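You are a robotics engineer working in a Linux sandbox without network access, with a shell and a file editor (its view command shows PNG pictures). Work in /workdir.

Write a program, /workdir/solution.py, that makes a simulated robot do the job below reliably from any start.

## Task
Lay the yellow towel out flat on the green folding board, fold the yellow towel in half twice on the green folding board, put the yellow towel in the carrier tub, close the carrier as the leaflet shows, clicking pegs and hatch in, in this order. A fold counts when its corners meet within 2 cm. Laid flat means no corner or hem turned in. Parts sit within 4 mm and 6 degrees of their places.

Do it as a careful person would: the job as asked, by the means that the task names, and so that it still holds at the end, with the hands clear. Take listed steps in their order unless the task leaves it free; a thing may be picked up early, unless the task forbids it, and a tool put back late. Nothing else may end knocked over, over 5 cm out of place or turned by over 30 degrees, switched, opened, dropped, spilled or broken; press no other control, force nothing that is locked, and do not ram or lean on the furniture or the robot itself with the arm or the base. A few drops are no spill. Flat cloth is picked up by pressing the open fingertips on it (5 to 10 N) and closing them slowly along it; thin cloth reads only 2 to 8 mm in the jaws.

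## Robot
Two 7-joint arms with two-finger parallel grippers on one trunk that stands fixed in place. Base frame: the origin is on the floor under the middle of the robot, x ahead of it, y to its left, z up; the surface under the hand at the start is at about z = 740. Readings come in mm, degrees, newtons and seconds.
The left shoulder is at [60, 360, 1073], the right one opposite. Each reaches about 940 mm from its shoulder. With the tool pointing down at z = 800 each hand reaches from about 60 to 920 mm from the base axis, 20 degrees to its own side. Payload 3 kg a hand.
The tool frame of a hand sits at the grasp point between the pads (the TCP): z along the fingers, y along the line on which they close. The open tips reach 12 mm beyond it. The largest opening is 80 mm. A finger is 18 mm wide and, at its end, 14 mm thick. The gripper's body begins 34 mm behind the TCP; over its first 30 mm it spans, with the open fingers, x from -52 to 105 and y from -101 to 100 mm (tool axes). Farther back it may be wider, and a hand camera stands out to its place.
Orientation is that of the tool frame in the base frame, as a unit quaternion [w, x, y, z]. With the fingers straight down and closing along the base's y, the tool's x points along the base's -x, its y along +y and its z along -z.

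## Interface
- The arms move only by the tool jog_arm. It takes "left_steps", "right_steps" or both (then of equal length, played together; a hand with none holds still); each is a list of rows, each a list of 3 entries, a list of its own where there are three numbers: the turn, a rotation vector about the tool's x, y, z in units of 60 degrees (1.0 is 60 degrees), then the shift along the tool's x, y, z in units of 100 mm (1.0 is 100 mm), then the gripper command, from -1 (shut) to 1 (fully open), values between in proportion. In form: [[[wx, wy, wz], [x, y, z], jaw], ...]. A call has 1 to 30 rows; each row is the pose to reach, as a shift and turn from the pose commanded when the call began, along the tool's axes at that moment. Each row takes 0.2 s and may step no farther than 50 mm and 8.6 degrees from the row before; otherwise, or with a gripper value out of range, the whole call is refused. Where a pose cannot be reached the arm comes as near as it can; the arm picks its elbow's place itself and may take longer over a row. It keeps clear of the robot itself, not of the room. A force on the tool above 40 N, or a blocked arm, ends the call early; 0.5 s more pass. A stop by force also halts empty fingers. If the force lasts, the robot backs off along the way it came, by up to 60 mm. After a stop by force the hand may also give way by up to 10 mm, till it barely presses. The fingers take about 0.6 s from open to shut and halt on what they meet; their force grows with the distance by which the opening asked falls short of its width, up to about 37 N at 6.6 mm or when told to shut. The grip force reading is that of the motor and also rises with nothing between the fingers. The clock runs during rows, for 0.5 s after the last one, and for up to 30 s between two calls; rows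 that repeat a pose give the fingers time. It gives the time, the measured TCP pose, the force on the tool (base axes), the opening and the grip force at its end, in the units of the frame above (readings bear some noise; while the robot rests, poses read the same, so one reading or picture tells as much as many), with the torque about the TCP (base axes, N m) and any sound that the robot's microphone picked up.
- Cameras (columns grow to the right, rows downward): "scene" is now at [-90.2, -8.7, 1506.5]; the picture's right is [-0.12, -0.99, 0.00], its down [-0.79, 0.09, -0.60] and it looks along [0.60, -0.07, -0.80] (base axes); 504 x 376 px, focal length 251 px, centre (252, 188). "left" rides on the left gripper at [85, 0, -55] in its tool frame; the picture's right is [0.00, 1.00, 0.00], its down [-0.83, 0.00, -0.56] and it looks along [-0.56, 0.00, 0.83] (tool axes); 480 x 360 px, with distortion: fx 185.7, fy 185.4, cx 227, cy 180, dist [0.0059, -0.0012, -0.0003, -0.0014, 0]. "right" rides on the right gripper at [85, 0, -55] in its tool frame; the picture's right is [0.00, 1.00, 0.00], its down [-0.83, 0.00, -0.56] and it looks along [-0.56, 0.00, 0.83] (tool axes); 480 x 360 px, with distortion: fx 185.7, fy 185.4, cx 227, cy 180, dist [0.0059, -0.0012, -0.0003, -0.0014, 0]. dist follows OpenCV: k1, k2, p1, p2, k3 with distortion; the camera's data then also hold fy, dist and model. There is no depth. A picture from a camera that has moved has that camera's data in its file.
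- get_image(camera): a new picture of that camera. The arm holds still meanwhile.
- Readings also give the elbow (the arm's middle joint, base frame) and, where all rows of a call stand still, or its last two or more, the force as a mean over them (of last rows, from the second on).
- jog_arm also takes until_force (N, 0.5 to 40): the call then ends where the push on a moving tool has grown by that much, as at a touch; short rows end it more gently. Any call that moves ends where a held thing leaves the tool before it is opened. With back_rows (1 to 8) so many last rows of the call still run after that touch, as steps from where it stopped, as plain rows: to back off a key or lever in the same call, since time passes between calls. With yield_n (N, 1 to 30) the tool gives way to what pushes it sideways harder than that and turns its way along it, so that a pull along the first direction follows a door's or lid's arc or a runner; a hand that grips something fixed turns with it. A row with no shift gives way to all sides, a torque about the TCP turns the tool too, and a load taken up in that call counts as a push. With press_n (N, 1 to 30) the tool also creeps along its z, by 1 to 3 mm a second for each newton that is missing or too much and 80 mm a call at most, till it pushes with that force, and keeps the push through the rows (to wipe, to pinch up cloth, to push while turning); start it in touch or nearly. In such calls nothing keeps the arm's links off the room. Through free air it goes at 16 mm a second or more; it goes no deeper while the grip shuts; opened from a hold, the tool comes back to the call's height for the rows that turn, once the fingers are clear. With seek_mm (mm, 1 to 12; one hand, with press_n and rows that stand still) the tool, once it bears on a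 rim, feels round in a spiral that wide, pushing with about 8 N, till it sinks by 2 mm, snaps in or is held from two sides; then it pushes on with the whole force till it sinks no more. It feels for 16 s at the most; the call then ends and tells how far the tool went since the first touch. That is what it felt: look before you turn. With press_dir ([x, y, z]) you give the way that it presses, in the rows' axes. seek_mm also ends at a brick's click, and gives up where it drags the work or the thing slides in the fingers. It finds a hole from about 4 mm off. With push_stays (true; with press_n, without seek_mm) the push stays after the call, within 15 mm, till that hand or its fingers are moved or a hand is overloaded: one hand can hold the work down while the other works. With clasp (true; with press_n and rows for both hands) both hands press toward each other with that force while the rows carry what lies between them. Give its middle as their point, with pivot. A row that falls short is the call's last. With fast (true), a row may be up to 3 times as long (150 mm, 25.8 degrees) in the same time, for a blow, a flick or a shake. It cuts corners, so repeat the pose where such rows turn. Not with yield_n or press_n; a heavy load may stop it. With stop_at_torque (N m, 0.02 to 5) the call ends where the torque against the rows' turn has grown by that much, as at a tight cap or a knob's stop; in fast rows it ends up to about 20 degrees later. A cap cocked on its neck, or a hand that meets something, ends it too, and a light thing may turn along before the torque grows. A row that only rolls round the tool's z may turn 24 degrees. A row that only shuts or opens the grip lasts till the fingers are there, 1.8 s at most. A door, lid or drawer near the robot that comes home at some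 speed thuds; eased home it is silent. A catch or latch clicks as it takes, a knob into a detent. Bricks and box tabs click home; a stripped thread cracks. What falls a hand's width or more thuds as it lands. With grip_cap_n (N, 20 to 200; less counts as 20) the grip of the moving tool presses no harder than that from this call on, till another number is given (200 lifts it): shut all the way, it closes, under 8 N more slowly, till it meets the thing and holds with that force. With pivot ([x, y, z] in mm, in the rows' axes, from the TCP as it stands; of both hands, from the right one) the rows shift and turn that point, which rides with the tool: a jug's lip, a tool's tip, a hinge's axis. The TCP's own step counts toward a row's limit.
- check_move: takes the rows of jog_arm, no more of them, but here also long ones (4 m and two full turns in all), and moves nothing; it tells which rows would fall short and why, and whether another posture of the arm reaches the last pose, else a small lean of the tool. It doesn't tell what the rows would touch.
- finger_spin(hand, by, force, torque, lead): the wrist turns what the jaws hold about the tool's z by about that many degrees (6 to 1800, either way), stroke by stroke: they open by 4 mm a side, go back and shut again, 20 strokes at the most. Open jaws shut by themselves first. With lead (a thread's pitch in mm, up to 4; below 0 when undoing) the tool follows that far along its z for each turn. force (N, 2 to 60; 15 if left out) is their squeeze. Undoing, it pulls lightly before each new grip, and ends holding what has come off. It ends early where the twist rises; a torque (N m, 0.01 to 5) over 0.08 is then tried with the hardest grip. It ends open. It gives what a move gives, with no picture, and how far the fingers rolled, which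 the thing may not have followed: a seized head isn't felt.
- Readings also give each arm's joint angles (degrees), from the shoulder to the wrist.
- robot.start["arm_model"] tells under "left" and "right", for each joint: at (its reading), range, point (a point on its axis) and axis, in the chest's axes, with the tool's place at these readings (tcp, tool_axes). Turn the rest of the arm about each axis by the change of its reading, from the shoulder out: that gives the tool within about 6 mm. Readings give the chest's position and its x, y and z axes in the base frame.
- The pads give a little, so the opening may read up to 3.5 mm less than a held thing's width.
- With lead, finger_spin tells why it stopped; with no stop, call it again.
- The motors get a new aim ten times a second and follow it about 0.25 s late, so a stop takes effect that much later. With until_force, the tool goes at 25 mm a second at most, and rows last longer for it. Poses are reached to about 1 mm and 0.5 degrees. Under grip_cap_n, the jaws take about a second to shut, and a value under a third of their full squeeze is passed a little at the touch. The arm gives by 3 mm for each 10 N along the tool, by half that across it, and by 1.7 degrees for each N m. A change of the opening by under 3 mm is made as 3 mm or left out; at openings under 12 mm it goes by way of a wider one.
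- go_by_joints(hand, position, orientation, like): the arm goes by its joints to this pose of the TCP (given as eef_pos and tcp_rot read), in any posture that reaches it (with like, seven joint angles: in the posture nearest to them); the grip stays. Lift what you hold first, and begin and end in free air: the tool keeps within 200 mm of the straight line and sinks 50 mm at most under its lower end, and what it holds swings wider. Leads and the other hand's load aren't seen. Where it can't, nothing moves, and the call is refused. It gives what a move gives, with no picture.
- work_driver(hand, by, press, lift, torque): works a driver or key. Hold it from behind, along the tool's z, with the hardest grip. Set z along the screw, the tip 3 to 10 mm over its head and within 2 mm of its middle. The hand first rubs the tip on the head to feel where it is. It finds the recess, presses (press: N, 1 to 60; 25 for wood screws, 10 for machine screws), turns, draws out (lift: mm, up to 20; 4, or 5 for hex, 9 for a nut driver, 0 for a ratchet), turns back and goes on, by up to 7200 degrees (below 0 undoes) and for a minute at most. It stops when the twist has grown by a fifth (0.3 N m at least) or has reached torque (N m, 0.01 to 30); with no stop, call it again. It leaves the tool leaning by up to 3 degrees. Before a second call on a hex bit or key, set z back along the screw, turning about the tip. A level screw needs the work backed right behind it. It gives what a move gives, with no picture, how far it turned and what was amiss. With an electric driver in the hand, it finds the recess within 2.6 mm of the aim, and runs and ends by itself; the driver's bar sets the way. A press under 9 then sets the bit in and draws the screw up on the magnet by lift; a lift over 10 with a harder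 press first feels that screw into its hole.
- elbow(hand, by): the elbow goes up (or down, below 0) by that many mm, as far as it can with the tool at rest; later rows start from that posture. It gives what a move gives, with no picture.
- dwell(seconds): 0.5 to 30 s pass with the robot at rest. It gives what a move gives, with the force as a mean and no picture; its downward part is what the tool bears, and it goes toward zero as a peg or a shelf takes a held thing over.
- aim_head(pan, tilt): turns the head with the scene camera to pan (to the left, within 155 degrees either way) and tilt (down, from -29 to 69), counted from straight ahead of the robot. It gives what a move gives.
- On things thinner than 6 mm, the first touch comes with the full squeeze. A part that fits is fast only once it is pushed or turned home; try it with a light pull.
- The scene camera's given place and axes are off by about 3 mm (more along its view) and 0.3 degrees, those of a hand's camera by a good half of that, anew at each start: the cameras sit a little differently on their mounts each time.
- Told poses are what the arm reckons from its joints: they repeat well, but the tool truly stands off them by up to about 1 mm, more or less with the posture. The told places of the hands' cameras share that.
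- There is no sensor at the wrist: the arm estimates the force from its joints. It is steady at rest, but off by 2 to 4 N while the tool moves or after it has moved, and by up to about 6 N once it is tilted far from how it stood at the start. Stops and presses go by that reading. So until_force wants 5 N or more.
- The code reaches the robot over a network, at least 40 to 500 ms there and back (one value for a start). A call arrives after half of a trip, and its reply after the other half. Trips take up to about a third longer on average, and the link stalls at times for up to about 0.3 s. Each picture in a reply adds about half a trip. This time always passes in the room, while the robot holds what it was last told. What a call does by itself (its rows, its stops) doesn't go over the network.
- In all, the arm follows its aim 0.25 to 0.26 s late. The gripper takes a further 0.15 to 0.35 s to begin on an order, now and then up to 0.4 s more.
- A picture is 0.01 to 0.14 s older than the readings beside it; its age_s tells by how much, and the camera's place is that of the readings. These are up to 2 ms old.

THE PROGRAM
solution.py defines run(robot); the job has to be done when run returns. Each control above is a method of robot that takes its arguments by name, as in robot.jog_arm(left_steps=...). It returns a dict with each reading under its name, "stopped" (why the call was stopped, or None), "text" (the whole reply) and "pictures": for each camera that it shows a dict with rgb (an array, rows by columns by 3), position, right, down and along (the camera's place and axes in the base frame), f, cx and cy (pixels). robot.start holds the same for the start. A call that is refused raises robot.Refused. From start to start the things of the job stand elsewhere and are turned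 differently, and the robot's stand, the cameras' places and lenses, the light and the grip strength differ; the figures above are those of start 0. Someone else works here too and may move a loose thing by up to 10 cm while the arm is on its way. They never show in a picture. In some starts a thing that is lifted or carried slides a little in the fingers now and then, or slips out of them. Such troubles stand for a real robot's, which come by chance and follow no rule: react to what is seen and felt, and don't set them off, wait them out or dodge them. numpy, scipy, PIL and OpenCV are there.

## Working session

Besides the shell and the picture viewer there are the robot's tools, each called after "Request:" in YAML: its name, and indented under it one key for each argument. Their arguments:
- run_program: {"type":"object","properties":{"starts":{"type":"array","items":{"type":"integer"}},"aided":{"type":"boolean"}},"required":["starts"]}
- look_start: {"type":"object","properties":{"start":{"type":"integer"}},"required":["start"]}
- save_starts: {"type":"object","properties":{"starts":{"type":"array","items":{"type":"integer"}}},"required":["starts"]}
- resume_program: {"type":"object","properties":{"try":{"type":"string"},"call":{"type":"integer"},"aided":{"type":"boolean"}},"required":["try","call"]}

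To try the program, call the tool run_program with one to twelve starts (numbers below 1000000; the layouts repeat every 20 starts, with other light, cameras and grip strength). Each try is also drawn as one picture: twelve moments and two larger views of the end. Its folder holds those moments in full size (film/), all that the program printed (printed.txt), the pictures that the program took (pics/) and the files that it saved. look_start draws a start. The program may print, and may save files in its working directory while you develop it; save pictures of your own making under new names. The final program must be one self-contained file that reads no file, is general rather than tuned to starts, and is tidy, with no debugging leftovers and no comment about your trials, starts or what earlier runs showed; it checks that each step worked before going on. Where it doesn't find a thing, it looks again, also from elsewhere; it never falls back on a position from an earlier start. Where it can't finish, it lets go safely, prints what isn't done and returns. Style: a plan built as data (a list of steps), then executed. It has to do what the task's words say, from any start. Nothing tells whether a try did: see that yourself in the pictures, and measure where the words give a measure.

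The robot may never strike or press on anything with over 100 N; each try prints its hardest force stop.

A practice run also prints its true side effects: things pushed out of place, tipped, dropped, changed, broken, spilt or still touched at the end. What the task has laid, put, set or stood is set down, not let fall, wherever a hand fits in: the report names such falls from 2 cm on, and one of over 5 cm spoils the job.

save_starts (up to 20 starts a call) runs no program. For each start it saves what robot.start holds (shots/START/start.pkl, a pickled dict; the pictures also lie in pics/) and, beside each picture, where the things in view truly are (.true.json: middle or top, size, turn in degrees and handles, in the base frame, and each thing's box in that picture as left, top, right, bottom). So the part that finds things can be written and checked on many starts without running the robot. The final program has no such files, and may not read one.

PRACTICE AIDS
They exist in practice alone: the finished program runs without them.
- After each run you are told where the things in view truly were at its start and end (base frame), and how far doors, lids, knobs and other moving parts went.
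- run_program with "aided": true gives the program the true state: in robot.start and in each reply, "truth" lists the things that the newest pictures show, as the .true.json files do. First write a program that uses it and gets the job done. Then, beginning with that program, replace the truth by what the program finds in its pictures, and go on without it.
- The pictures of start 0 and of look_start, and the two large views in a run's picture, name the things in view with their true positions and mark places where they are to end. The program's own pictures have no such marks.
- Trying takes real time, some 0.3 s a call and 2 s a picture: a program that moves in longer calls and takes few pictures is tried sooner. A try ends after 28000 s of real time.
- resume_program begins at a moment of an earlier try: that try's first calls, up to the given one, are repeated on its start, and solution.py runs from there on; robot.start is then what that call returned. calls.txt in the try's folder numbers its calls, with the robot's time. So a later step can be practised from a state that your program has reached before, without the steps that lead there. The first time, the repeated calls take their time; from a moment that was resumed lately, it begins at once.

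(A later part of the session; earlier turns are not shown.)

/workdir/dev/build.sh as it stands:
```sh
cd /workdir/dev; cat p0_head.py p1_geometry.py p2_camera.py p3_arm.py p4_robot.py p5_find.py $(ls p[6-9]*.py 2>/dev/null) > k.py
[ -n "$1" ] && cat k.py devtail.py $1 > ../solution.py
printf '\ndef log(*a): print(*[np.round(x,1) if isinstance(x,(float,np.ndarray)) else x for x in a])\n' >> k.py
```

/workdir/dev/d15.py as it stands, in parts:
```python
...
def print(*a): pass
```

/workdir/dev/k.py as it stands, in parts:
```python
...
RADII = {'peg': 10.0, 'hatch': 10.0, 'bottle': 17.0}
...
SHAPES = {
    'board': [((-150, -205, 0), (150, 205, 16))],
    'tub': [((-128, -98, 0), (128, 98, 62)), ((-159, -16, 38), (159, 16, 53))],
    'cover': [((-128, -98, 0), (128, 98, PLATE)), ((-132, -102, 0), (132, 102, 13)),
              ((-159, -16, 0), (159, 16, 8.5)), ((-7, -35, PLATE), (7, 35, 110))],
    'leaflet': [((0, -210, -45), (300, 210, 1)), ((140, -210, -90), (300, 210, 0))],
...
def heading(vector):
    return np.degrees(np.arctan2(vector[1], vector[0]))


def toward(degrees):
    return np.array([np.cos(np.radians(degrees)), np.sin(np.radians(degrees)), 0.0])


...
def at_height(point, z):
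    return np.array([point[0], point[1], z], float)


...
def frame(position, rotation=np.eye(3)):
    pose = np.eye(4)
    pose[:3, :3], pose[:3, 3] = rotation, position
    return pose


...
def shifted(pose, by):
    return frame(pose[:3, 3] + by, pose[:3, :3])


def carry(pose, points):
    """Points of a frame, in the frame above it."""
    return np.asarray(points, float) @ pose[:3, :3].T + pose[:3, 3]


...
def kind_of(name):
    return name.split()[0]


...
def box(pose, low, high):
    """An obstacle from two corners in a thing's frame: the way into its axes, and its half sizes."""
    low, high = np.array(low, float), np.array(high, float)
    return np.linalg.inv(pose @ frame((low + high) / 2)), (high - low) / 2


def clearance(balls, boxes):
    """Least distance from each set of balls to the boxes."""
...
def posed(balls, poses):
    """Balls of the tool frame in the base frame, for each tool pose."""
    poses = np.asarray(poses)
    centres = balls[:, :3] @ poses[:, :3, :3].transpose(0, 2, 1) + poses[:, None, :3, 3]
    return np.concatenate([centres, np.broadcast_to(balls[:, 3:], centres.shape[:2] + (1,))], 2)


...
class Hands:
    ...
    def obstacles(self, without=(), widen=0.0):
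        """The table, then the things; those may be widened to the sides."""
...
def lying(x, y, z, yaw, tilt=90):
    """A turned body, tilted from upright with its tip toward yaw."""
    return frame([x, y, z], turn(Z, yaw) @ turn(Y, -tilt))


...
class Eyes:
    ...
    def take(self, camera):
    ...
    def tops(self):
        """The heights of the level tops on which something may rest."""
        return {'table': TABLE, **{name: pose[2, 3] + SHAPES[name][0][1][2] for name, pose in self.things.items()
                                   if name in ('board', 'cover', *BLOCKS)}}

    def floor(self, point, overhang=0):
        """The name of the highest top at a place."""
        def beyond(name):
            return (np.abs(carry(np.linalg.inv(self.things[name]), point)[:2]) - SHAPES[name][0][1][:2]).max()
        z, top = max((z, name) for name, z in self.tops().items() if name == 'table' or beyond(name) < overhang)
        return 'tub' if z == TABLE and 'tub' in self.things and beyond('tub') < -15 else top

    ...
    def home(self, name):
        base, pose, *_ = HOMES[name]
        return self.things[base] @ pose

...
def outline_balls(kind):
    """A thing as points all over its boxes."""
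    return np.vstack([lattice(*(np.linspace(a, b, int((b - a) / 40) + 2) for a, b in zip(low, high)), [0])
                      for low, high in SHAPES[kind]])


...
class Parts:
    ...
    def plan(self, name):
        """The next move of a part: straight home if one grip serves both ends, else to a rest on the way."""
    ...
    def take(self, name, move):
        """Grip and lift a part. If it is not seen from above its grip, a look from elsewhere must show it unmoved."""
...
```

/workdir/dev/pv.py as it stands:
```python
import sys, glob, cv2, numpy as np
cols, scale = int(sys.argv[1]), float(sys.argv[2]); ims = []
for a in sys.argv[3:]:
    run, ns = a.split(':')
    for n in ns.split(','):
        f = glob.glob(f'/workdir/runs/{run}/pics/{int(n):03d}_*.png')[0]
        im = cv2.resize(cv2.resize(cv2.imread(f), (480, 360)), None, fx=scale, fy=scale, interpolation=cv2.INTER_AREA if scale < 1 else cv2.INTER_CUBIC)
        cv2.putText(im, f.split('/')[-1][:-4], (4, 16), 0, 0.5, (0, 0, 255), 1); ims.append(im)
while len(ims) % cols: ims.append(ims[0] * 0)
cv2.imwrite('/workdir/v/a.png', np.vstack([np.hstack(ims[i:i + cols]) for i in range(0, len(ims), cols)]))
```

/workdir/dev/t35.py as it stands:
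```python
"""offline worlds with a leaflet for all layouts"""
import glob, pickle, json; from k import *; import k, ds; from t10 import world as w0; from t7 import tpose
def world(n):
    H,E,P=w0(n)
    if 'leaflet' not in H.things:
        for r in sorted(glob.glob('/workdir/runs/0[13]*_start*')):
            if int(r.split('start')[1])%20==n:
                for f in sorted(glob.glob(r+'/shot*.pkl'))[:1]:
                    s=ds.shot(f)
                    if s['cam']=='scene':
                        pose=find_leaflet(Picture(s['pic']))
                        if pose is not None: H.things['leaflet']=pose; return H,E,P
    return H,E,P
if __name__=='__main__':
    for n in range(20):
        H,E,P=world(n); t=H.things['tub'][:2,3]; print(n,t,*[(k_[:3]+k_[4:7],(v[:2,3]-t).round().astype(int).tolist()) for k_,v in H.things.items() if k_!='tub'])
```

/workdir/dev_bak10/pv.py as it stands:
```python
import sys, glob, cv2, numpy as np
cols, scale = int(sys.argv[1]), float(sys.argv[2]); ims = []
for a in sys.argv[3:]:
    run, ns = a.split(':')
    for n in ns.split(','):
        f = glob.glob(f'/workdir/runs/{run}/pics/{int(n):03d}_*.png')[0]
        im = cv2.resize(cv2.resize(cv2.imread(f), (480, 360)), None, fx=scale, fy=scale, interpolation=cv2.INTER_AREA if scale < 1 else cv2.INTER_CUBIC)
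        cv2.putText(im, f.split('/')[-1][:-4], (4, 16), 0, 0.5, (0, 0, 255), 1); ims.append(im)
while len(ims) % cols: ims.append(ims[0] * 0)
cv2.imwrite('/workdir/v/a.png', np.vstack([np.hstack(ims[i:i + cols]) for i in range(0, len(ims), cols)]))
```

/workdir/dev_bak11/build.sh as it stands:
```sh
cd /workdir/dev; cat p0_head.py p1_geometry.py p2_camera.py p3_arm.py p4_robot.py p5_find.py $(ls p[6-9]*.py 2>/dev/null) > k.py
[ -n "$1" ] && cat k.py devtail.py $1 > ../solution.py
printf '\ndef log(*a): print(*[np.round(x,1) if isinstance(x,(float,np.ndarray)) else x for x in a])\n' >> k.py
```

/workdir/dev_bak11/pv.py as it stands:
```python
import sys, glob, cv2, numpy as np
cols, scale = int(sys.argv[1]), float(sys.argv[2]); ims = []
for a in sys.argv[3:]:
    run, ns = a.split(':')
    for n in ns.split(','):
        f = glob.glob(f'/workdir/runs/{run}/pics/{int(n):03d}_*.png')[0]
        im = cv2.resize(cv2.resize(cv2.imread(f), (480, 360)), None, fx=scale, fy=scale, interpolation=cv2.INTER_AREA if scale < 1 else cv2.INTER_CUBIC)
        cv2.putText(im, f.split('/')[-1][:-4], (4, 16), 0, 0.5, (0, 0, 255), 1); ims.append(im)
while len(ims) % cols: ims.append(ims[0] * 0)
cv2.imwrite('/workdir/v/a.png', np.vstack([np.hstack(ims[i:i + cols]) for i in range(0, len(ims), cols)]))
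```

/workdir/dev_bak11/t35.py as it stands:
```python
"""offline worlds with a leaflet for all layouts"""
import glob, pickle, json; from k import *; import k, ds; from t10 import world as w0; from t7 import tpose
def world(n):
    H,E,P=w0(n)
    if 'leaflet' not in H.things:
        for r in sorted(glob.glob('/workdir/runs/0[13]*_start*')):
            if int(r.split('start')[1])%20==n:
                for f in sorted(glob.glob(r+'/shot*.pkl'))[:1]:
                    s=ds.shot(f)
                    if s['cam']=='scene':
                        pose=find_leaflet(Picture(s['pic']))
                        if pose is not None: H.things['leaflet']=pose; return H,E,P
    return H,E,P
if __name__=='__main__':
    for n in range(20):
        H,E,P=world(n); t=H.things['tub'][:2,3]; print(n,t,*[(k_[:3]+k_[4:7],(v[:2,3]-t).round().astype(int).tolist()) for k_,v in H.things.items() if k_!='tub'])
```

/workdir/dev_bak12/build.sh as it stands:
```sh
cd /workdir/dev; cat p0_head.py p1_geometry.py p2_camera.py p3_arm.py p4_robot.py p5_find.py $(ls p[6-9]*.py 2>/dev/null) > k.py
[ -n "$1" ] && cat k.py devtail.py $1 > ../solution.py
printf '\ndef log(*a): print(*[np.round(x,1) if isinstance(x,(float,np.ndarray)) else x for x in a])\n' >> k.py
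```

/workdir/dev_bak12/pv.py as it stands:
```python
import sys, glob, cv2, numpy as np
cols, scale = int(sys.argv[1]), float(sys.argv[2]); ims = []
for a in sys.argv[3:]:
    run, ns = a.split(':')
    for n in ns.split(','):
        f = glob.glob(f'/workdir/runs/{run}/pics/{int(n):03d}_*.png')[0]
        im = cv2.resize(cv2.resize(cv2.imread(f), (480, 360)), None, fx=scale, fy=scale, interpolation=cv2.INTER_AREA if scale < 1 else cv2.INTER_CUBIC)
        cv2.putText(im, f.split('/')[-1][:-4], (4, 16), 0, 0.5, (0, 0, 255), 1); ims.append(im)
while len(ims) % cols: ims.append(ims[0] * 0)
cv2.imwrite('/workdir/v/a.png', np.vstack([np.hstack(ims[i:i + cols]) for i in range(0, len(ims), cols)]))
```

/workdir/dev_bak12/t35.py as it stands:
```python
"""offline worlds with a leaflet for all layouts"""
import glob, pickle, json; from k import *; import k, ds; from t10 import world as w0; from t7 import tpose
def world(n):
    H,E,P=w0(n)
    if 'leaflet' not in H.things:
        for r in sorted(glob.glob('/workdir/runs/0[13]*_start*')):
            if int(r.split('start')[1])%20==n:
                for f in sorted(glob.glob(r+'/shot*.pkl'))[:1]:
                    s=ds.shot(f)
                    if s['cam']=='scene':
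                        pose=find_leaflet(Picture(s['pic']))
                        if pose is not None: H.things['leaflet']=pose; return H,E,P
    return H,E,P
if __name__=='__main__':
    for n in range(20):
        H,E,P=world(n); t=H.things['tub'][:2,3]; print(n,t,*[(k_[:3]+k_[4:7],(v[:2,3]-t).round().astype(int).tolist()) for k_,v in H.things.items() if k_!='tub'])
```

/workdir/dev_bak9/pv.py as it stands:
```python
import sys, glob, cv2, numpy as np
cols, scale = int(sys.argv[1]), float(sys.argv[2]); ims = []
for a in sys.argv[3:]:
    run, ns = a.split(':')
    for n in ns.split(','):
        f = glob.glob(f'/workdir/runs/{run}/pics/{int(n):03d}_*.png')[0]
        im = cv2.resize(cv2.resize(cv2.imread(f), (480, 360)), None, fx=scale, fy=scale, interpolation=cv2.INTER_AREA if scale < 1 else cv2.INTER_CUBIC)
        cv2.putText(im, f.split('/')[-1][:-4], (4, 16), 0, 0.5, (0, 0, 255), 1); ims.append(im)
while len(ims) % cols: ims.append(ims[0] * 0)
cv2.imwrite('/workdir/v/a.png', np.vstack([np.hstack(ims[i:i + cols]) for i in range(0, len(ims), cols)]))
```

```bash
cd /workdir/dev; cat p2_camera.py | head -0; sed -n 1,339p p5_find.py
```

```text
# ---------------------------------------------------------------- finding the rigid things

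def upright(pose, z, yaw=None):
    return level(pose[0, 3], pose[1, 3], z, heading(pose[:, 0]) if yaw is None else yaw)


def best_fit(fits, least):
    """The pose that fits best, if it fits well enough."""
    pose, score = max(fits, key=lambda fit: fit[1], default=(None, 0))
    LASTSCORE[0] = score
    return pose if score >= least else None
LASTSCORE=[0]


def fit_closely(picture, layer, edges, guess, reaches, wall=0.0):
    """Fit on the guess's level; a hand camera then gets to set the height too, as its own is a little off."""
    pose, agree = fit_edges(picture, layer, edges, guess, reaches, wall=wall)
    if picture.hand is not None and agree > 0.2:
        closer, better = fit_edges(picture, layer, edges, pose, reaches[-1:] * 2, (0, 1, 2, 5), wall)
        if abs(closer[2, 3] - pose[2, 3]) < 10:
            return closer, better
    return pose, agree


def find_board(picture, known=()):
    green = picture.colour('green').clip(0.2, 0.8)
    mask = cv2.dilate(((green > 0.5) | (picture.colour('yellow') > 0.6)).astype(np.uint8), np.ones((3, 3))) > 0
    guesses = [*known, *(upright(patch, TABLE, wrap(heading(patch[:, 0]) + 90, 180))
                         for patch in picture.patches(mask, BOARD_TOP, (380, 600), (270, 450)))]
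    edges = rectangle(150, 205, 16, 10, corner=10)
    return best_fit([fit_closely(picture, green, edges, guess, reaches, 16)
                     for guess in guesses for reaches in ((40, 14, 6), (14, 6))], 0.5)


def find_tub(picture, known=()):
    patches = picture.patches(picture.colour('blue') > 0.5, TABLE + 40, (200, 450), (160, 330))
    guesses = [*known, *(upright(patch, TABLE) for patch in patches)]
    edges = rectangle(128, 98, 62, 6, corner=8)
    edges = edges[np.abs(edges[:, 1]) > 24]
    return best_fit([fit_closely(picture, picture.mix(-1, 0, 1), edges, guess, reaches, 62)
                     for guess in guesses for reaches in ((40, 14, 5), (14, 5))], 0.5)


def fit_askew(picture, holes, openings, pose):
    """Fits of a cover that leans on other things, from some guesses at its lean."""
    pose, agree = fit_edges(picture, picture.light, holes, pose, (14, 8, 5), (0, 1, 2, 5))
    for roll, pitch in lattice((-14, 0, 14), (-14, 0, 14)) if agree > 0.25 else ():
        lean = turn(X, roll) @ turn(Y, pitch)
        guess = pose @ frame(PLATE * (Z - lean @ Z), lean)
        guess, _ = fit_edges(picture, picture.light, holes, guess, (8, 5), (0, 1, 2, 5))
        askew, agree = fit_edges(picture, picture.light, openings, guess, (5, 3.5, 3.5, 2.5), range(6))
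        if 2 < tilt_of(askew) < 35:
            yield askew, agree


def find_cover(picture, known=()):
    """From the blue handle, then the two round holes, then the slots; those suffice once the holes are filled."""
    holes = np.vstack([circle(85, 13.25, PLATE, 18, -1), circle(-80, 24, PLATE, 30, -1)])
    openings = np.vstack([holes, *(rectangle(28, 2, PLATE, 14, (x, side * y), outward=-1)
                                   for x in (-75, 0, 75) for side in (-1, 1) for y in (48, 60, 72))])
    handle = rectangle(7, 35, 110, 4, corner=2)
    guesses, fits = list(known), []
    for z in COVER_LEVELS:
        for patch in picture.patches(picture.colour('blue') > 0.5, z + 100, (55, 130), (8, 70)):
            guess = upright(patch, z, heading(patch[:, 0]) + 90)
            guesses.append(fit_edges(picture, picture.mix(-1, 0, 1), handle, guess, (10, 5), wall=9)[0])
    for guess in guesses:
        for end in (guess, guess @ level(0, 0, 0, 180)):
            pose, agree = fit_edges(picture, picture.light, holes, end, (14, 6))
            if picture.hand is not None and agree > 0.3:
                pose, agree = fit_closely(picture, picture.light, openings, pose, (3.5, 2.5))
            fits.append((pose, agree))
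        if known and picture.hand is not None and span(guess[:3, 3], known[0][:3, 3]) < 20:
            same_end = guess @ level(0, 0, 0, 180 * (guess[:, 0] @ known[0][:, 0] < 0))
            fits.append(fit_closely(picture, picture.light, openings, same_end, (5, 3.5, 2.5)))
    fits.sort(key=lambda fit: -fit[1])
    if picture.hand is not None and fits and fits[0][1] < 0.95:
        fits += [fit for pose, _ in fits[:3] for fit in fit_askew(picture, holes, openings, pose)]

    def doubt(pose):
        other_end = bool(known) and pose[:, 0] @ known[0][:, 0] < 0
        other_level = picture.hand is None and abs(pose[2, 3] - (known[0][2, 3] if known else TABLE)) > 8
        return 0.15 * other_end + 0.15 * other_level + 0.05 * (tilt_of(pose) > 1)
    return best_fit([(pose, agree - doubt(pose)) for pose, agree in fits], 0.6)


def find_leaflet(picture, known=()):
    """The sheet's frame, from the tub drawn for its first step and then from its outline."""
    width, height = SHEET
    edges = rectangle(height / 2, width / 2, 0, 12, middle=(height / 2, 0), corner=10)
    drawn = np.array([height / 2 + 45, 145, 0])
    lean = turn(Y, SHEET_LEAN - 90)
    patches = picture.patches(picture.colour('blue') > 0.6, TABLE + (lean @ drawn)[2], (55, 130), (40, 100))
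    guesses = [*known, *(frame(patch[:3, 3] - lean @ drawn, lean) for patch in patches)]
    return best_fit([fit_edges(picture, picture.light, edges, guess, (25, 12, 8)) for guess in guesses], 0.5)


def find_block(picture, kind, known=()):
    _, (half_x, half_y, top) = SHAPES[kind][0]
    wood = picture.colour('wood')
    wood = np.where(wood < 1.9, wood, 0).clip(0, 0.8)
    if kind == 'bottle-block':
        wood = np.maximum(wood, picture.colour('lime').clip(0, 0.8))
    solid = cv2.morphologyEx((wood > 0.5).astype(np.uint8), cv2.MORPH_OPEN, np.ones((3, 3))) > 0
    patches = picture.patches(solid, TABLE + top / 2, (2 * half_x - 15, 2 * half_x + 22), (2 * half_y - 10, 105))
    edges = rectangle(half_x, half_y, top, 6, corner=3)
    fits = [fit_edges(picture, wood, edges, guess, (12, 6), wall=top)
            for guess in [*known, *(upright(patch, TABLE) for patch in patches)]]
    return best_fit([(pose, agree * np.isfinite(picture.sample(wood, carry(pose, edges[None, :, :3]))).mean())
                     for pose, agree in fits], 0.6)


def part_masks(picture, kind):
    """Where a small part of that kind surely is, and from 0 to 1 how much of each pixel shows one."""
    if kind == 'peg':
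        red = picture.colour('red') * (picture.chroma @ [1, 0.85] > 0)
        return (red > 0.42) & (picture.mix(1, -1, 0) > 32), np.clip((red - 0.1) / 0.75, 0, 1)
    green = np.minimum((picture.colour('lime') - 0.2) / 0.55, -picture.chroma[..., 1] / 0.3 - 1).clip(0, 1)
    if kind == 'hatch':
        return green > 0.6, green
    tint = cv2.GaussianBlur(picture.chroma, (0, 0), 0.6)
    pale = tint[..., 1] - tint[..., 0]
    pale -= np.median(pale[np.abs(pale) < 0.1])
    pale *= (pale < 0.55) & (tint[..., 1] > -0.04)
    both = np.maximum(np.clip((pale - 0.04) / 0.08, 0, 1), green).astype(np.float32)
    return pale > 0.1, cv2.morphologyEx(both, cv2.MORPH_CLOSE, np.ones((3, 3)))


def lying(x, y, z, yaw, tilt=90):
    """A turned body, tilted from upright with its tip toward yaw."""
    return frame([x, y, z], turn(Z, yaw) @ turn(Y, -tilt))


def tilt_of(pose):
    return np.degrees(np.arccos(np.clip(pose[2, 2], -1, 1)))


def touching(kind, tilt):
    """A part at that tilt, with its lowest point on a top."""
    return lying(0, 0, (np.array(PROFILES[kind]) @ toward(180 - tilt)[:2]).max(), 0, tilt)


def wrong_end(picture, pose):
    """From 0 to 1, how far a bottle shows green at its base, or lacks it at its cap where nothing can hide that."""
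    ends = [lattice([0, 6, 12], [-6, 0, 6], along) for along in ([-35, -38, -41], [22, 25, 28])]
    cap, base = np.clip(np.nan_to_num(picture.sample(picture.colour('lime'), carry(pose, ends))).mean(1) / 0.4, 0, 1)
    from_base = unit(picture.position - pose[:3, 3]) @ pose[:3, 2]
    return base if pose[2, 2] > 0.9 else max((1 - cap) * np.clip((0.6 - from_base) / 0.3, 0, 1), base - cap)


def fit_part(picture, mask, kind, guess, turns=(0,)):
    """Fit a part on the level and at the tilt of the guess."""
    (x, y, z), tilt = guess[:3, 3], tilt_of(guess)
    if abs(guess[2, 2]) > 0.9:
        profile = PROFILES[kind][-2:] if kind == 'bottle' else PROFILES[kind]
        pose, overlap = fit_shape(picture, mask, profile, lambda at: frame([*at, z], guess[:3, :3]), [(x, y)], (4, 4))
    else:
        guesses = [(x, y, heading(-guess[:, 2]) + by) for by in turns]
        profile = PROFILES[kind][2:] if kind == 'bottle' else PROFILES[kind]
        pose, overlap = fit_shape(picture, mask, profile, lambda at: lying(*at[:2], z, at[2], tilt), guesses,
                                  (4, 4, 15))
    return pose, overlap - (0.2 * wrong_end(picture, pose) if kind == 'bottle' else 0)


def stances(kind, floor, close=False):
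    """The ways in which a part can rest on a thing, as poses above its top; some can only be told from close by."""
    if floor == kind + '-block':
        return [frame([0, 0, 8.5 if kind == 'peg' else 42]), touching(kind, 90)]
    tilts = {'peg': (90, 180), 'hatch': (0, 135.5), 'bottle': (90, 0) if close and floor != 'cover' else (90,)}[kind]
    return [touching(kind, tilt) for tilt in tilts]


class Eyes:
    """The cameras, and the places of the things as they show them."""

    def __init__(self, robot, hands):
        self.robot, self.hands, self.things = robot, hands, hands.things
        self.white = {}
        self.mounts = {hand: [] for hand in HANDS}

    def take(self, camera):
        raw = self.robot.get_image(camera=camera)['pictures'][camera]
        held = (self.hands.pose(camera), self.hands.opening(camera)) if camera in HANDS else ()
        picture = Picture(raw, self.white.get(camera), *held)
        self.white[camera] = picture.white
        if held:
            mount = picture.place_by_pads() if picture.opening > OPEN - 1 else None
            if mount is not None:
                self.mounts[camera].append(mount)
            picture.mask_hand()
            if self.mounts[camera]:
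                picture.position += picture.hand[:3, :3] @ (np.median(self.mounts[camera], 0) - CAMERA_AT)
        return picture

    def overviews(self, head):
        """Pictures of the whole table: from the head, then from the hands at more and more places."""
        if head:
            for hand in HANDS:
                self.hands.park(hand)
            yield self.take('scene')
        for x, y, yaw in ((480, 230, 0), (620, 400, -30), (620, 60, 0), (420, 450, 0)):
            for hand in self.hands.free():
                rotation = tool(yaw * SIDE[hand], 20 - CAMERA_LEAN)
                self.hands.travel(hand, frame([x, y * SIDE[hand], 1120] - rotation @ CAMERA_AT, rotation), opening=OPEN)
                yield self.take(hand)

    def tops(self):
        """The heights of the level tops on which something may rest."""
        return {'table': TABLE, **{name: pose[2, 3] + SHAPES[name][0][1][2] for name, pose in self.things.items()
                                   if name in ('board', 'cover', *BLOCKS)}}

    def floor(self, point, overhang=0):
        """The name of the highest top at a place."""
        def beyond(name):
            return (np.abs(carry(np.linalg.inv(self.things[name]), point)[:2]) - SHAPES[name][0][1][:2]).max()
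        z, top = max((z, name) for name, z in self.tops().items() if name == 'table' or beyond(name) < overhang)
        return 'tub' if z == TABLE and 'tub' in self.things and beyond('tub') < -15 else top

    def in_sight(self, picture, point, without):
        sight = point + np.outer(np.arange(15, 300, 8), unit(picture.position - point))
        return clearance(np.hstack([sight, np.zeros((len(sight), 1))])[None], self.hands.obstacles(without))[0] > -4

    def home(self, name):
        base, pose, *_ = HOMES[name]
        return self.things[base] @ pose

    def find_part(self, picture, name, known):
        kind = kind_of(name)
        core, mask = part_masks(picture, kind)
        fits = [fit_part(picture, mask, kind, pose) for pose in known]
        sizes = {'peg': ((9, 55), (6, 42)), 'hatch': ((45, 90), (30, 75)), 'bottle': ((32, 135), (25, 70))}[kind]
        close = any(np.linalg.norm(pose[:3, 3] - picture.position) < 220 for pose in known)
        for floor, z in self.tops().items():
            for stance in stances(kind, floor, close):
                for patch in picture.patches(core, z + stance[2, 3], *sizes):
                    point = patch[:3, 3]
                    if floor in (self.floor(point), self.floor(point, 6)) and self.in_sight(picture, point, [name]):
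                        for end in (0, 180)[:1 + (abs(stance[2, 2]) < 0.9)]:
                            guess = patch @ frame([0, 0, 0], turn(Z, end) @ stance[:3, :3])
                            fits.append(fit_part(picture, mask, kind, guess, range(-75, 105, 25)))
        if self.tops().get('cover') == TABLE + SEAT + PLATE:
            pose, overlap = fit_part(picture, mask, kind, self.home(name))
            if span(pose[:3, 3], self.home(name)[:3, 3]) < 4:
                fits.append((pose, overlap + 0.05))
        others = [pose for other, pose in self.things.items() if other != name and kind_of(other) == kind]

        def doubt(pose):
            moved = any(span(pose[:3, 3], old[:3, 3]) > 40 for old in known)
            return 0.06 * (tilt_of(pose) > OVERTURNED) + 0.1 * moved
        fits = [(pose, overlap - doubt(pose)) for pose, overlap in fits
                if all(span(pose[:3, 3], other[:3, 3]) > 18 for other in others)]
        return best_fit(fits, 0.45 if picture.hand is None else 0.55)

    def find(self, picture, name):
        """Note a thing's place if the picture shows it."""
        known = [self.things[name]] if name in self.things else []
        seen = picture.seen
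        if name != 'leaflet' and 'leaflet' in self.things:
            sheet = lattice(np.linspace(22, 300, 20), np.linspace(-205, 205, 30), [0])
            picture.seen = seen & ~picture.cover_up(carry(self.things['leaflet'], sheet), 0)
        if kind_of(name) in PROFILES:
            pose = self.find_part(picture, name, known)
        elif name == 'cover':
            pose = find_cover(picture, known)
        elif name in BLOCKS:
            pose = find_block(picture, name, known)
        else:
            pose = {'board': find_board, 'tub': find_tub, 'leaflet': find_leaflet}[name](picture, known)
        picture.seen = seen
        if pose is not None and name in LARGE and tilt_of(pose) < 1:
            rest = min(COVER_LEVELS if name == 'cover' else [TABLE], key=lambda z: abs(z - pose[2, 3]))
            pose = upright(pose, rest) if abs(rest - pose[2, 3]) < 4 or name != 'cover' else pose
        if pose is not None:
            self.things[name] = pose
            if name == 'cover' and pose[2, 3] == TABLE + SEAT:
                self.things['tub'] = upright(pose, TABLE, wrap(heading(pose[:, 0]), 180))
        return pose is not None

    def survey(self, names, head=True, least=1, beside=()):
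        """Look over the table, in at least so many pictures, till these things have been seen; gives those missing.

        The things beside them are noted where they happen to be in view.
        """
        missing = set(names)
        for count, picture in enumerate(self.overviews(head), 1):
            for name in (*beside, *names):
                again = name in beside or count <= least and name not in ('board', 'tub')
                if (again or name in missing) and self.find(picture, name):
                    missing.discard(name)
            if not missing and count >= least:
                break
        return missing

    def take_stock(self):
        """The small parts that are not seen now are searched for again when their turn comes."""
        missing = self.survey(['leaflet', *LARGE, *BLOCKS, *list(HOMES)[1:]], least=3) & set(LARGE)
        if missing:
            raise Trouble(f"not to be seen: {', '.join(sorted(missing))}")

    def shift_of(self, name):
        """How a large thing has been moved since it was looked at, as far as the head can tell."""
        before = self.things[name]
        if not self.find(self.take('scene'), name) or span(self.things[name][:3, 3], before[:3, 3]) < 32:
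            self.things[name] = before
        return self.things[name] @ np.linalg.inv(before)

    def touch_up(self, picture, name):
        """Correct the places of the things around a small part by a close picture of it."""
        for other, before in list(self.things.items()):
            near = span(before[:3, 3], self.things[name][:3, 3]) < 140 and before[2, 3] < TABLE + 55
            if (near or other == 'leaflet') and other not in (name, *LARGE) and self.find(picture, other):
                log('TOUCHUP', other, (self.things[other] - before)[:3, 3], angle_between(self.things[other], before), LASTSCORE[0] * 100)
                if np.linalg.norm((self.things[other] - before)[:3, 3]) > 15:
                    self.things[other] = before

    def close_up(self, name, hands):
        """A picture of where a thing is thought to be; None if no hand can look there."""
        distance, height = {'board': (330, 16), 'tub': (230, 62), 'cover': (230, PLATE)}.get(name, (180, 0))
        view = self.hands.viewpoint(self.things[name][:3, 3] + height * Z, distance, hands or self.hands.free(),
                                    slant=0 if height else 17, without=[name])
        if view is None:
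            return None
        self.hands.travel(*view, opening=OPEN)
        return self.take(view[0])

    def look(self, name, hands=None):
        """Look at a thing from close by, searching for it first if it is not where it was."""
        for attempt in range(4):
            before = self.things.get(name)
            picture = None if before is None else self.close_up(name, hands)
            if picture and self.find(picture, name):
                if span(self.things[name][:3, 3], before[:3, 3]) > 45:
                    continue
                if name not in LARGE:
                    self.touch_up(picture, name)
                return self.things[name]
            if self.survey([name], head=attempt == 0, beside=BLOCKS * (name not in LARGE)):
                break
        raise Trouble(f'the {name} cannot be made out')
```

```bash
cd /workdir; python3 dev/pv.py 2 1.5 080_start308:376,380,392,396; cp v/a.png v/b.png; python3 dev/pv.py 2 1.5 080_start301:394,399,403,413
```

```text
(no output)
```

View /workdir/v/b.png

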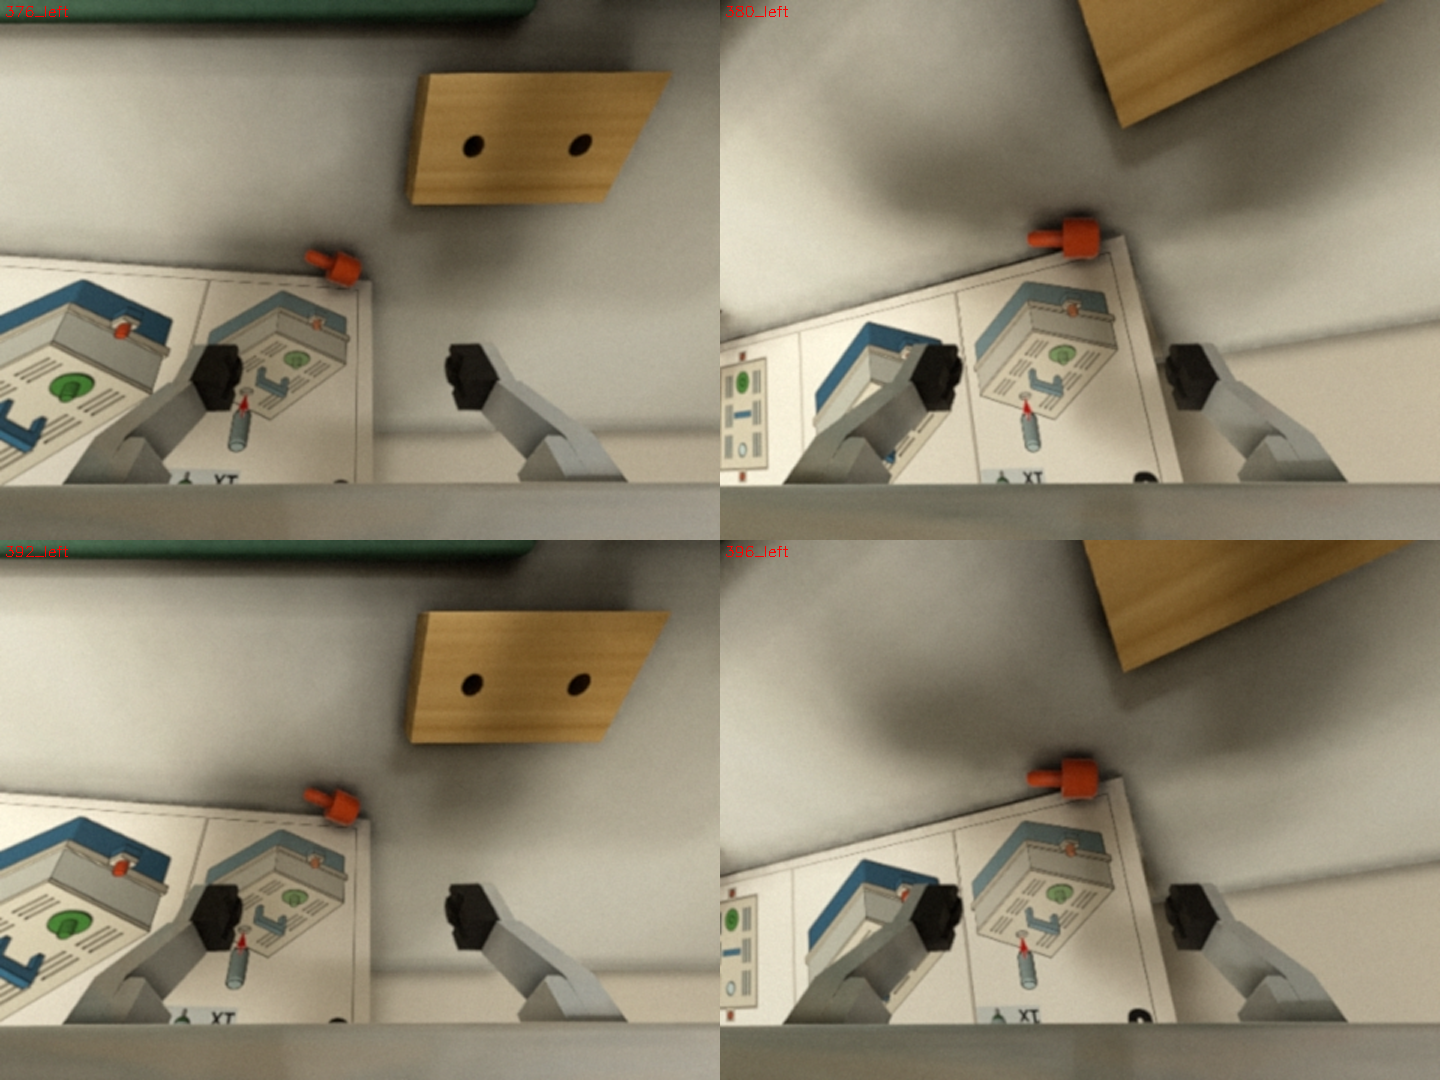

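View /workdir/v/a.png

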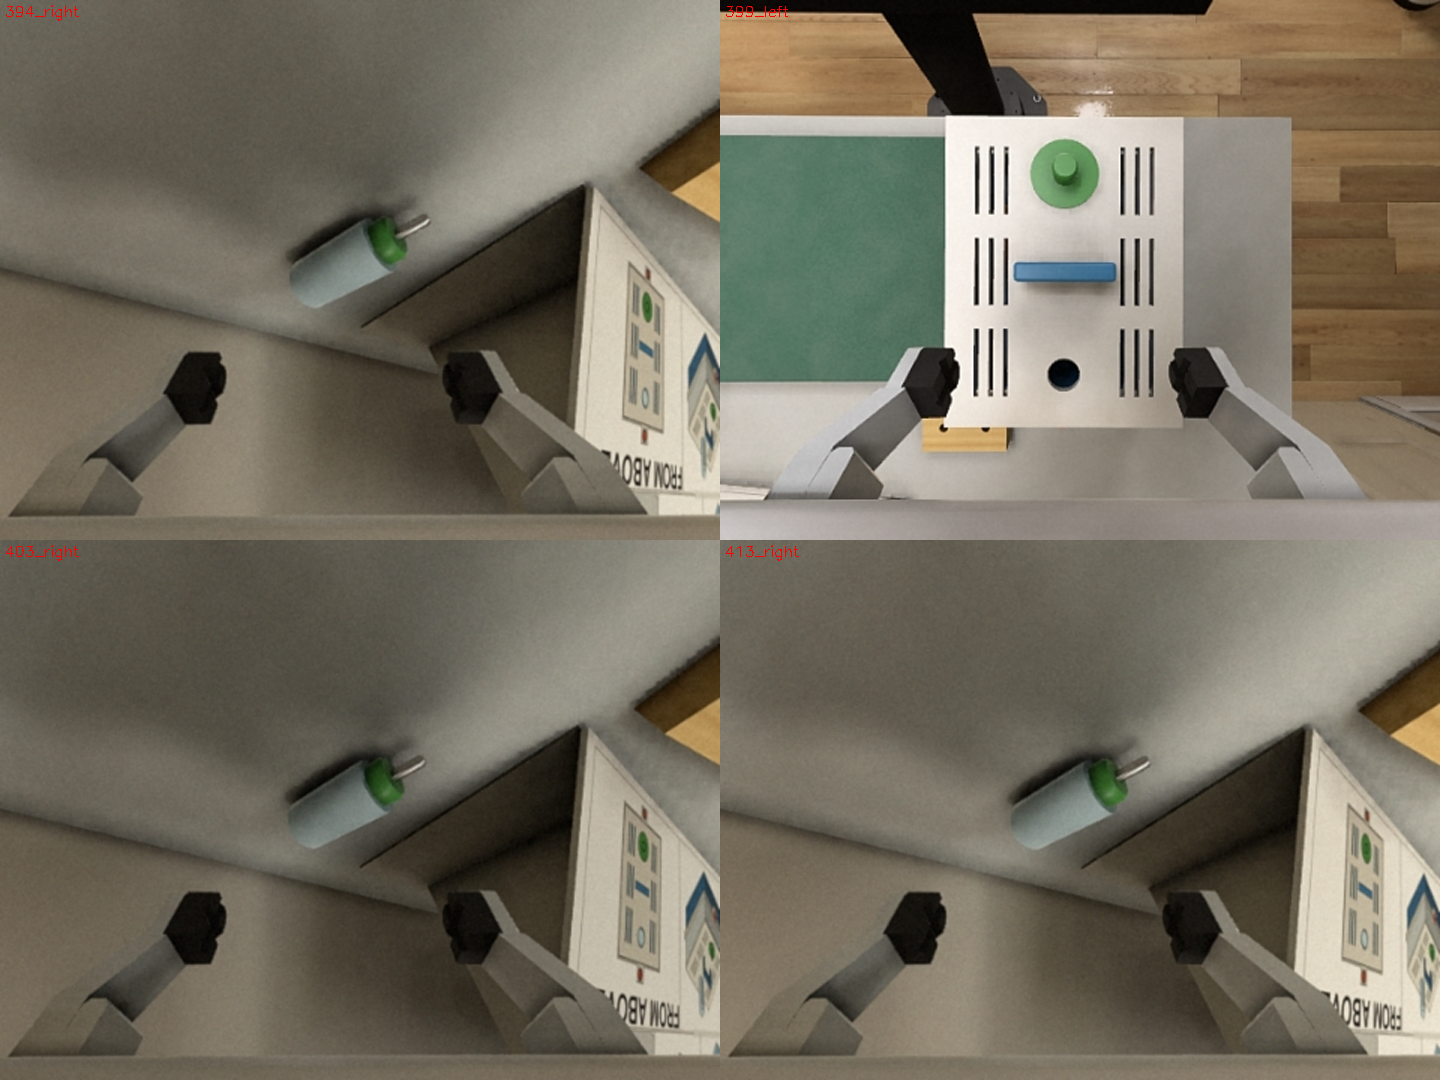

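```bash
cd /workdir/dev; sh build.sh; cat > t110.py <<'EOF'
"""feasibility of plans for moved parts"""
from t35 import *
import sys, time, pickle; k.log=lambda *a:None
def case(kind,i,far):
    rng=np.random.default_rng(1000+i)
    name={'peg':'peg near'}.get(kind,kind)
    n=i%20; H,E,P=world(n); H.things['cover']=E.home('cover')
    if kind!='peg':
        for p in ('peg near','peg far'): H.things[p]=E.home(p)
    if kind=='bottle': H.things['hatch']=E.home('hatch')
    o=H.things.pop(name)[:3,3]
    for _ in range(300):
        pt=at_height(o+rng.uniform(40,far)*toward(rng.uniform(0,360)),0); fl=E.floor(pt); z=E.tops()[fl]
        if 'block' in fl or pt[0]<H.things['tub'][0,3]-175 or fl=='cover': continue
        pose=frame(pt+(z+19.5)*Z) if kind=='hatch' else lying(pt[0],pt[1],z+RADII[kind],rng.uniform(0,360))
        if 'leaflet' in H.things:
            q=carry(np.linalg.inv(H.things['leaflet']),pt+(z+10)*Z)
            if abs(q[1])<210 and q[2]<0: continue
        if clearance(posed(outline_balls(kind),[shifted(pose,0.5*Z)]),H.obstacles())[0]>0: break
    H.things[name]=pose
    return name,H,E,P,fl
if __name__=='__main__':
    kind,far,lo,hi=sys.argv[1],float(sys.argv[2]),int(sys.argv[3]),int(sys.argv[4])
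    only=[int(a) for a in sys.argv[5:]]
    res=[]; t0=time.time()
    for i in only or range(lo,hi):
        name,H,E,P,fl=case(kind,i,far); pose=H.things[name]; ok=False; cost=0
        try:
            m=P.plan(name); ok=True; cost=m.take.cost+m.grip.price
        except Trouble: pass
        res.append((ok,cost))
        if not ok or cost>2.5:
            near={nm:round(clearance(posed(outline_balls(kind),[pose]),[box(p,*c) for c in SHAPES[kind_of(nm)]])[0]) for nm,p in H.things.items() if nm!=name}
            print(i,'OK %.1f'%cost if ok else 'NO',fl,pose[:3,3].round(),round(heading(-pose[:,2])),{a:b for a,b in near.items() if b<70},flush=True)
    res=np.array(res); print(kind,'ok',res[:,0].mean(),'time',round(time.time()-t0))
EOF
export OMP_NUM_THREADS=1 OPENBLAS_NUM_THREADS=1
(timeout 500 python3 t110.py bottle 170 0 60 > /tmp/b.txt 2>&1 &) ; timeout 500 python3 t110.py peg 130 0 40 > /tmp/p.txt 2>&1; sleep 5; cat /tmp/b.txt /tmp/p.txt
```

```text
1 NO table [ 934. -396.  757.] 68 {'leaflet': 52}
3 OK 3.1 table [ 684. -191.  757.] 178 {'board': 6, 'bottle-block': 14, 'leaflet': 43}
5 OK 2.9 table [820.  74. 757.] 103 {'board': 55, 'leaflet': 22}
11 OK 3.1 table [ 825. -256.  757.] 143 {'bottle-block': 57, 'leaflet': 31}
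19 OK 3.1 table [ 727. -362.  757.] 168 {'bottle-block': 7}
21 NO table [ 892. -365.  757.] -3 {'leaflet': 19}
26 OK 3.4 table [798. 111. 757.] -110 {'peg-block': 4, 'leaflet': 4}
30 OK 2.6 table [734. -81. 757.] -83 {'leaflet': 20}
32 OK 3.2 table [846.  90. 757.] 89 {'leaflet': 20}
1 NO table [941. 148. 750.] 68 {'leaflet': 57}
14 OK 2.9 table [706.  14. 750.] -37 {'board': 5, 'peg far': 6}
19 OK 3.0 table [779. 174. 750.] -106 {'peg-block': 4, 'leaflet': 49}
21 NO table [911. 174. 750.] -3 {}
28 NO table [625. 446. 750.] -117 {'tub': 19, 'cover': 33, 'peg-block': 58}
35 NO table [588. 285. 750.] -76 {'tub': 0, 'cover': 33}
peg ok 0.9 time 150
```

```bash
cd /workdir; grep -l "has moved" runs/*/printed.txt | wc -l; ls -d runs/0[4-8]*_start* | wc -l; grep -h "has moved" runs/*/printed.txt | sed 's/.*: //' | sort | uniq -c; ls runs/080_start301
```

```text
32
272
     11 the bottle has moved.
     12 the cover has moved.
      5 the hatch has moved.
     11 the peg far has moved.
      1 the peg near has moved.
calls.txt
film
film.png
pics
printed.txt
solution.py
```

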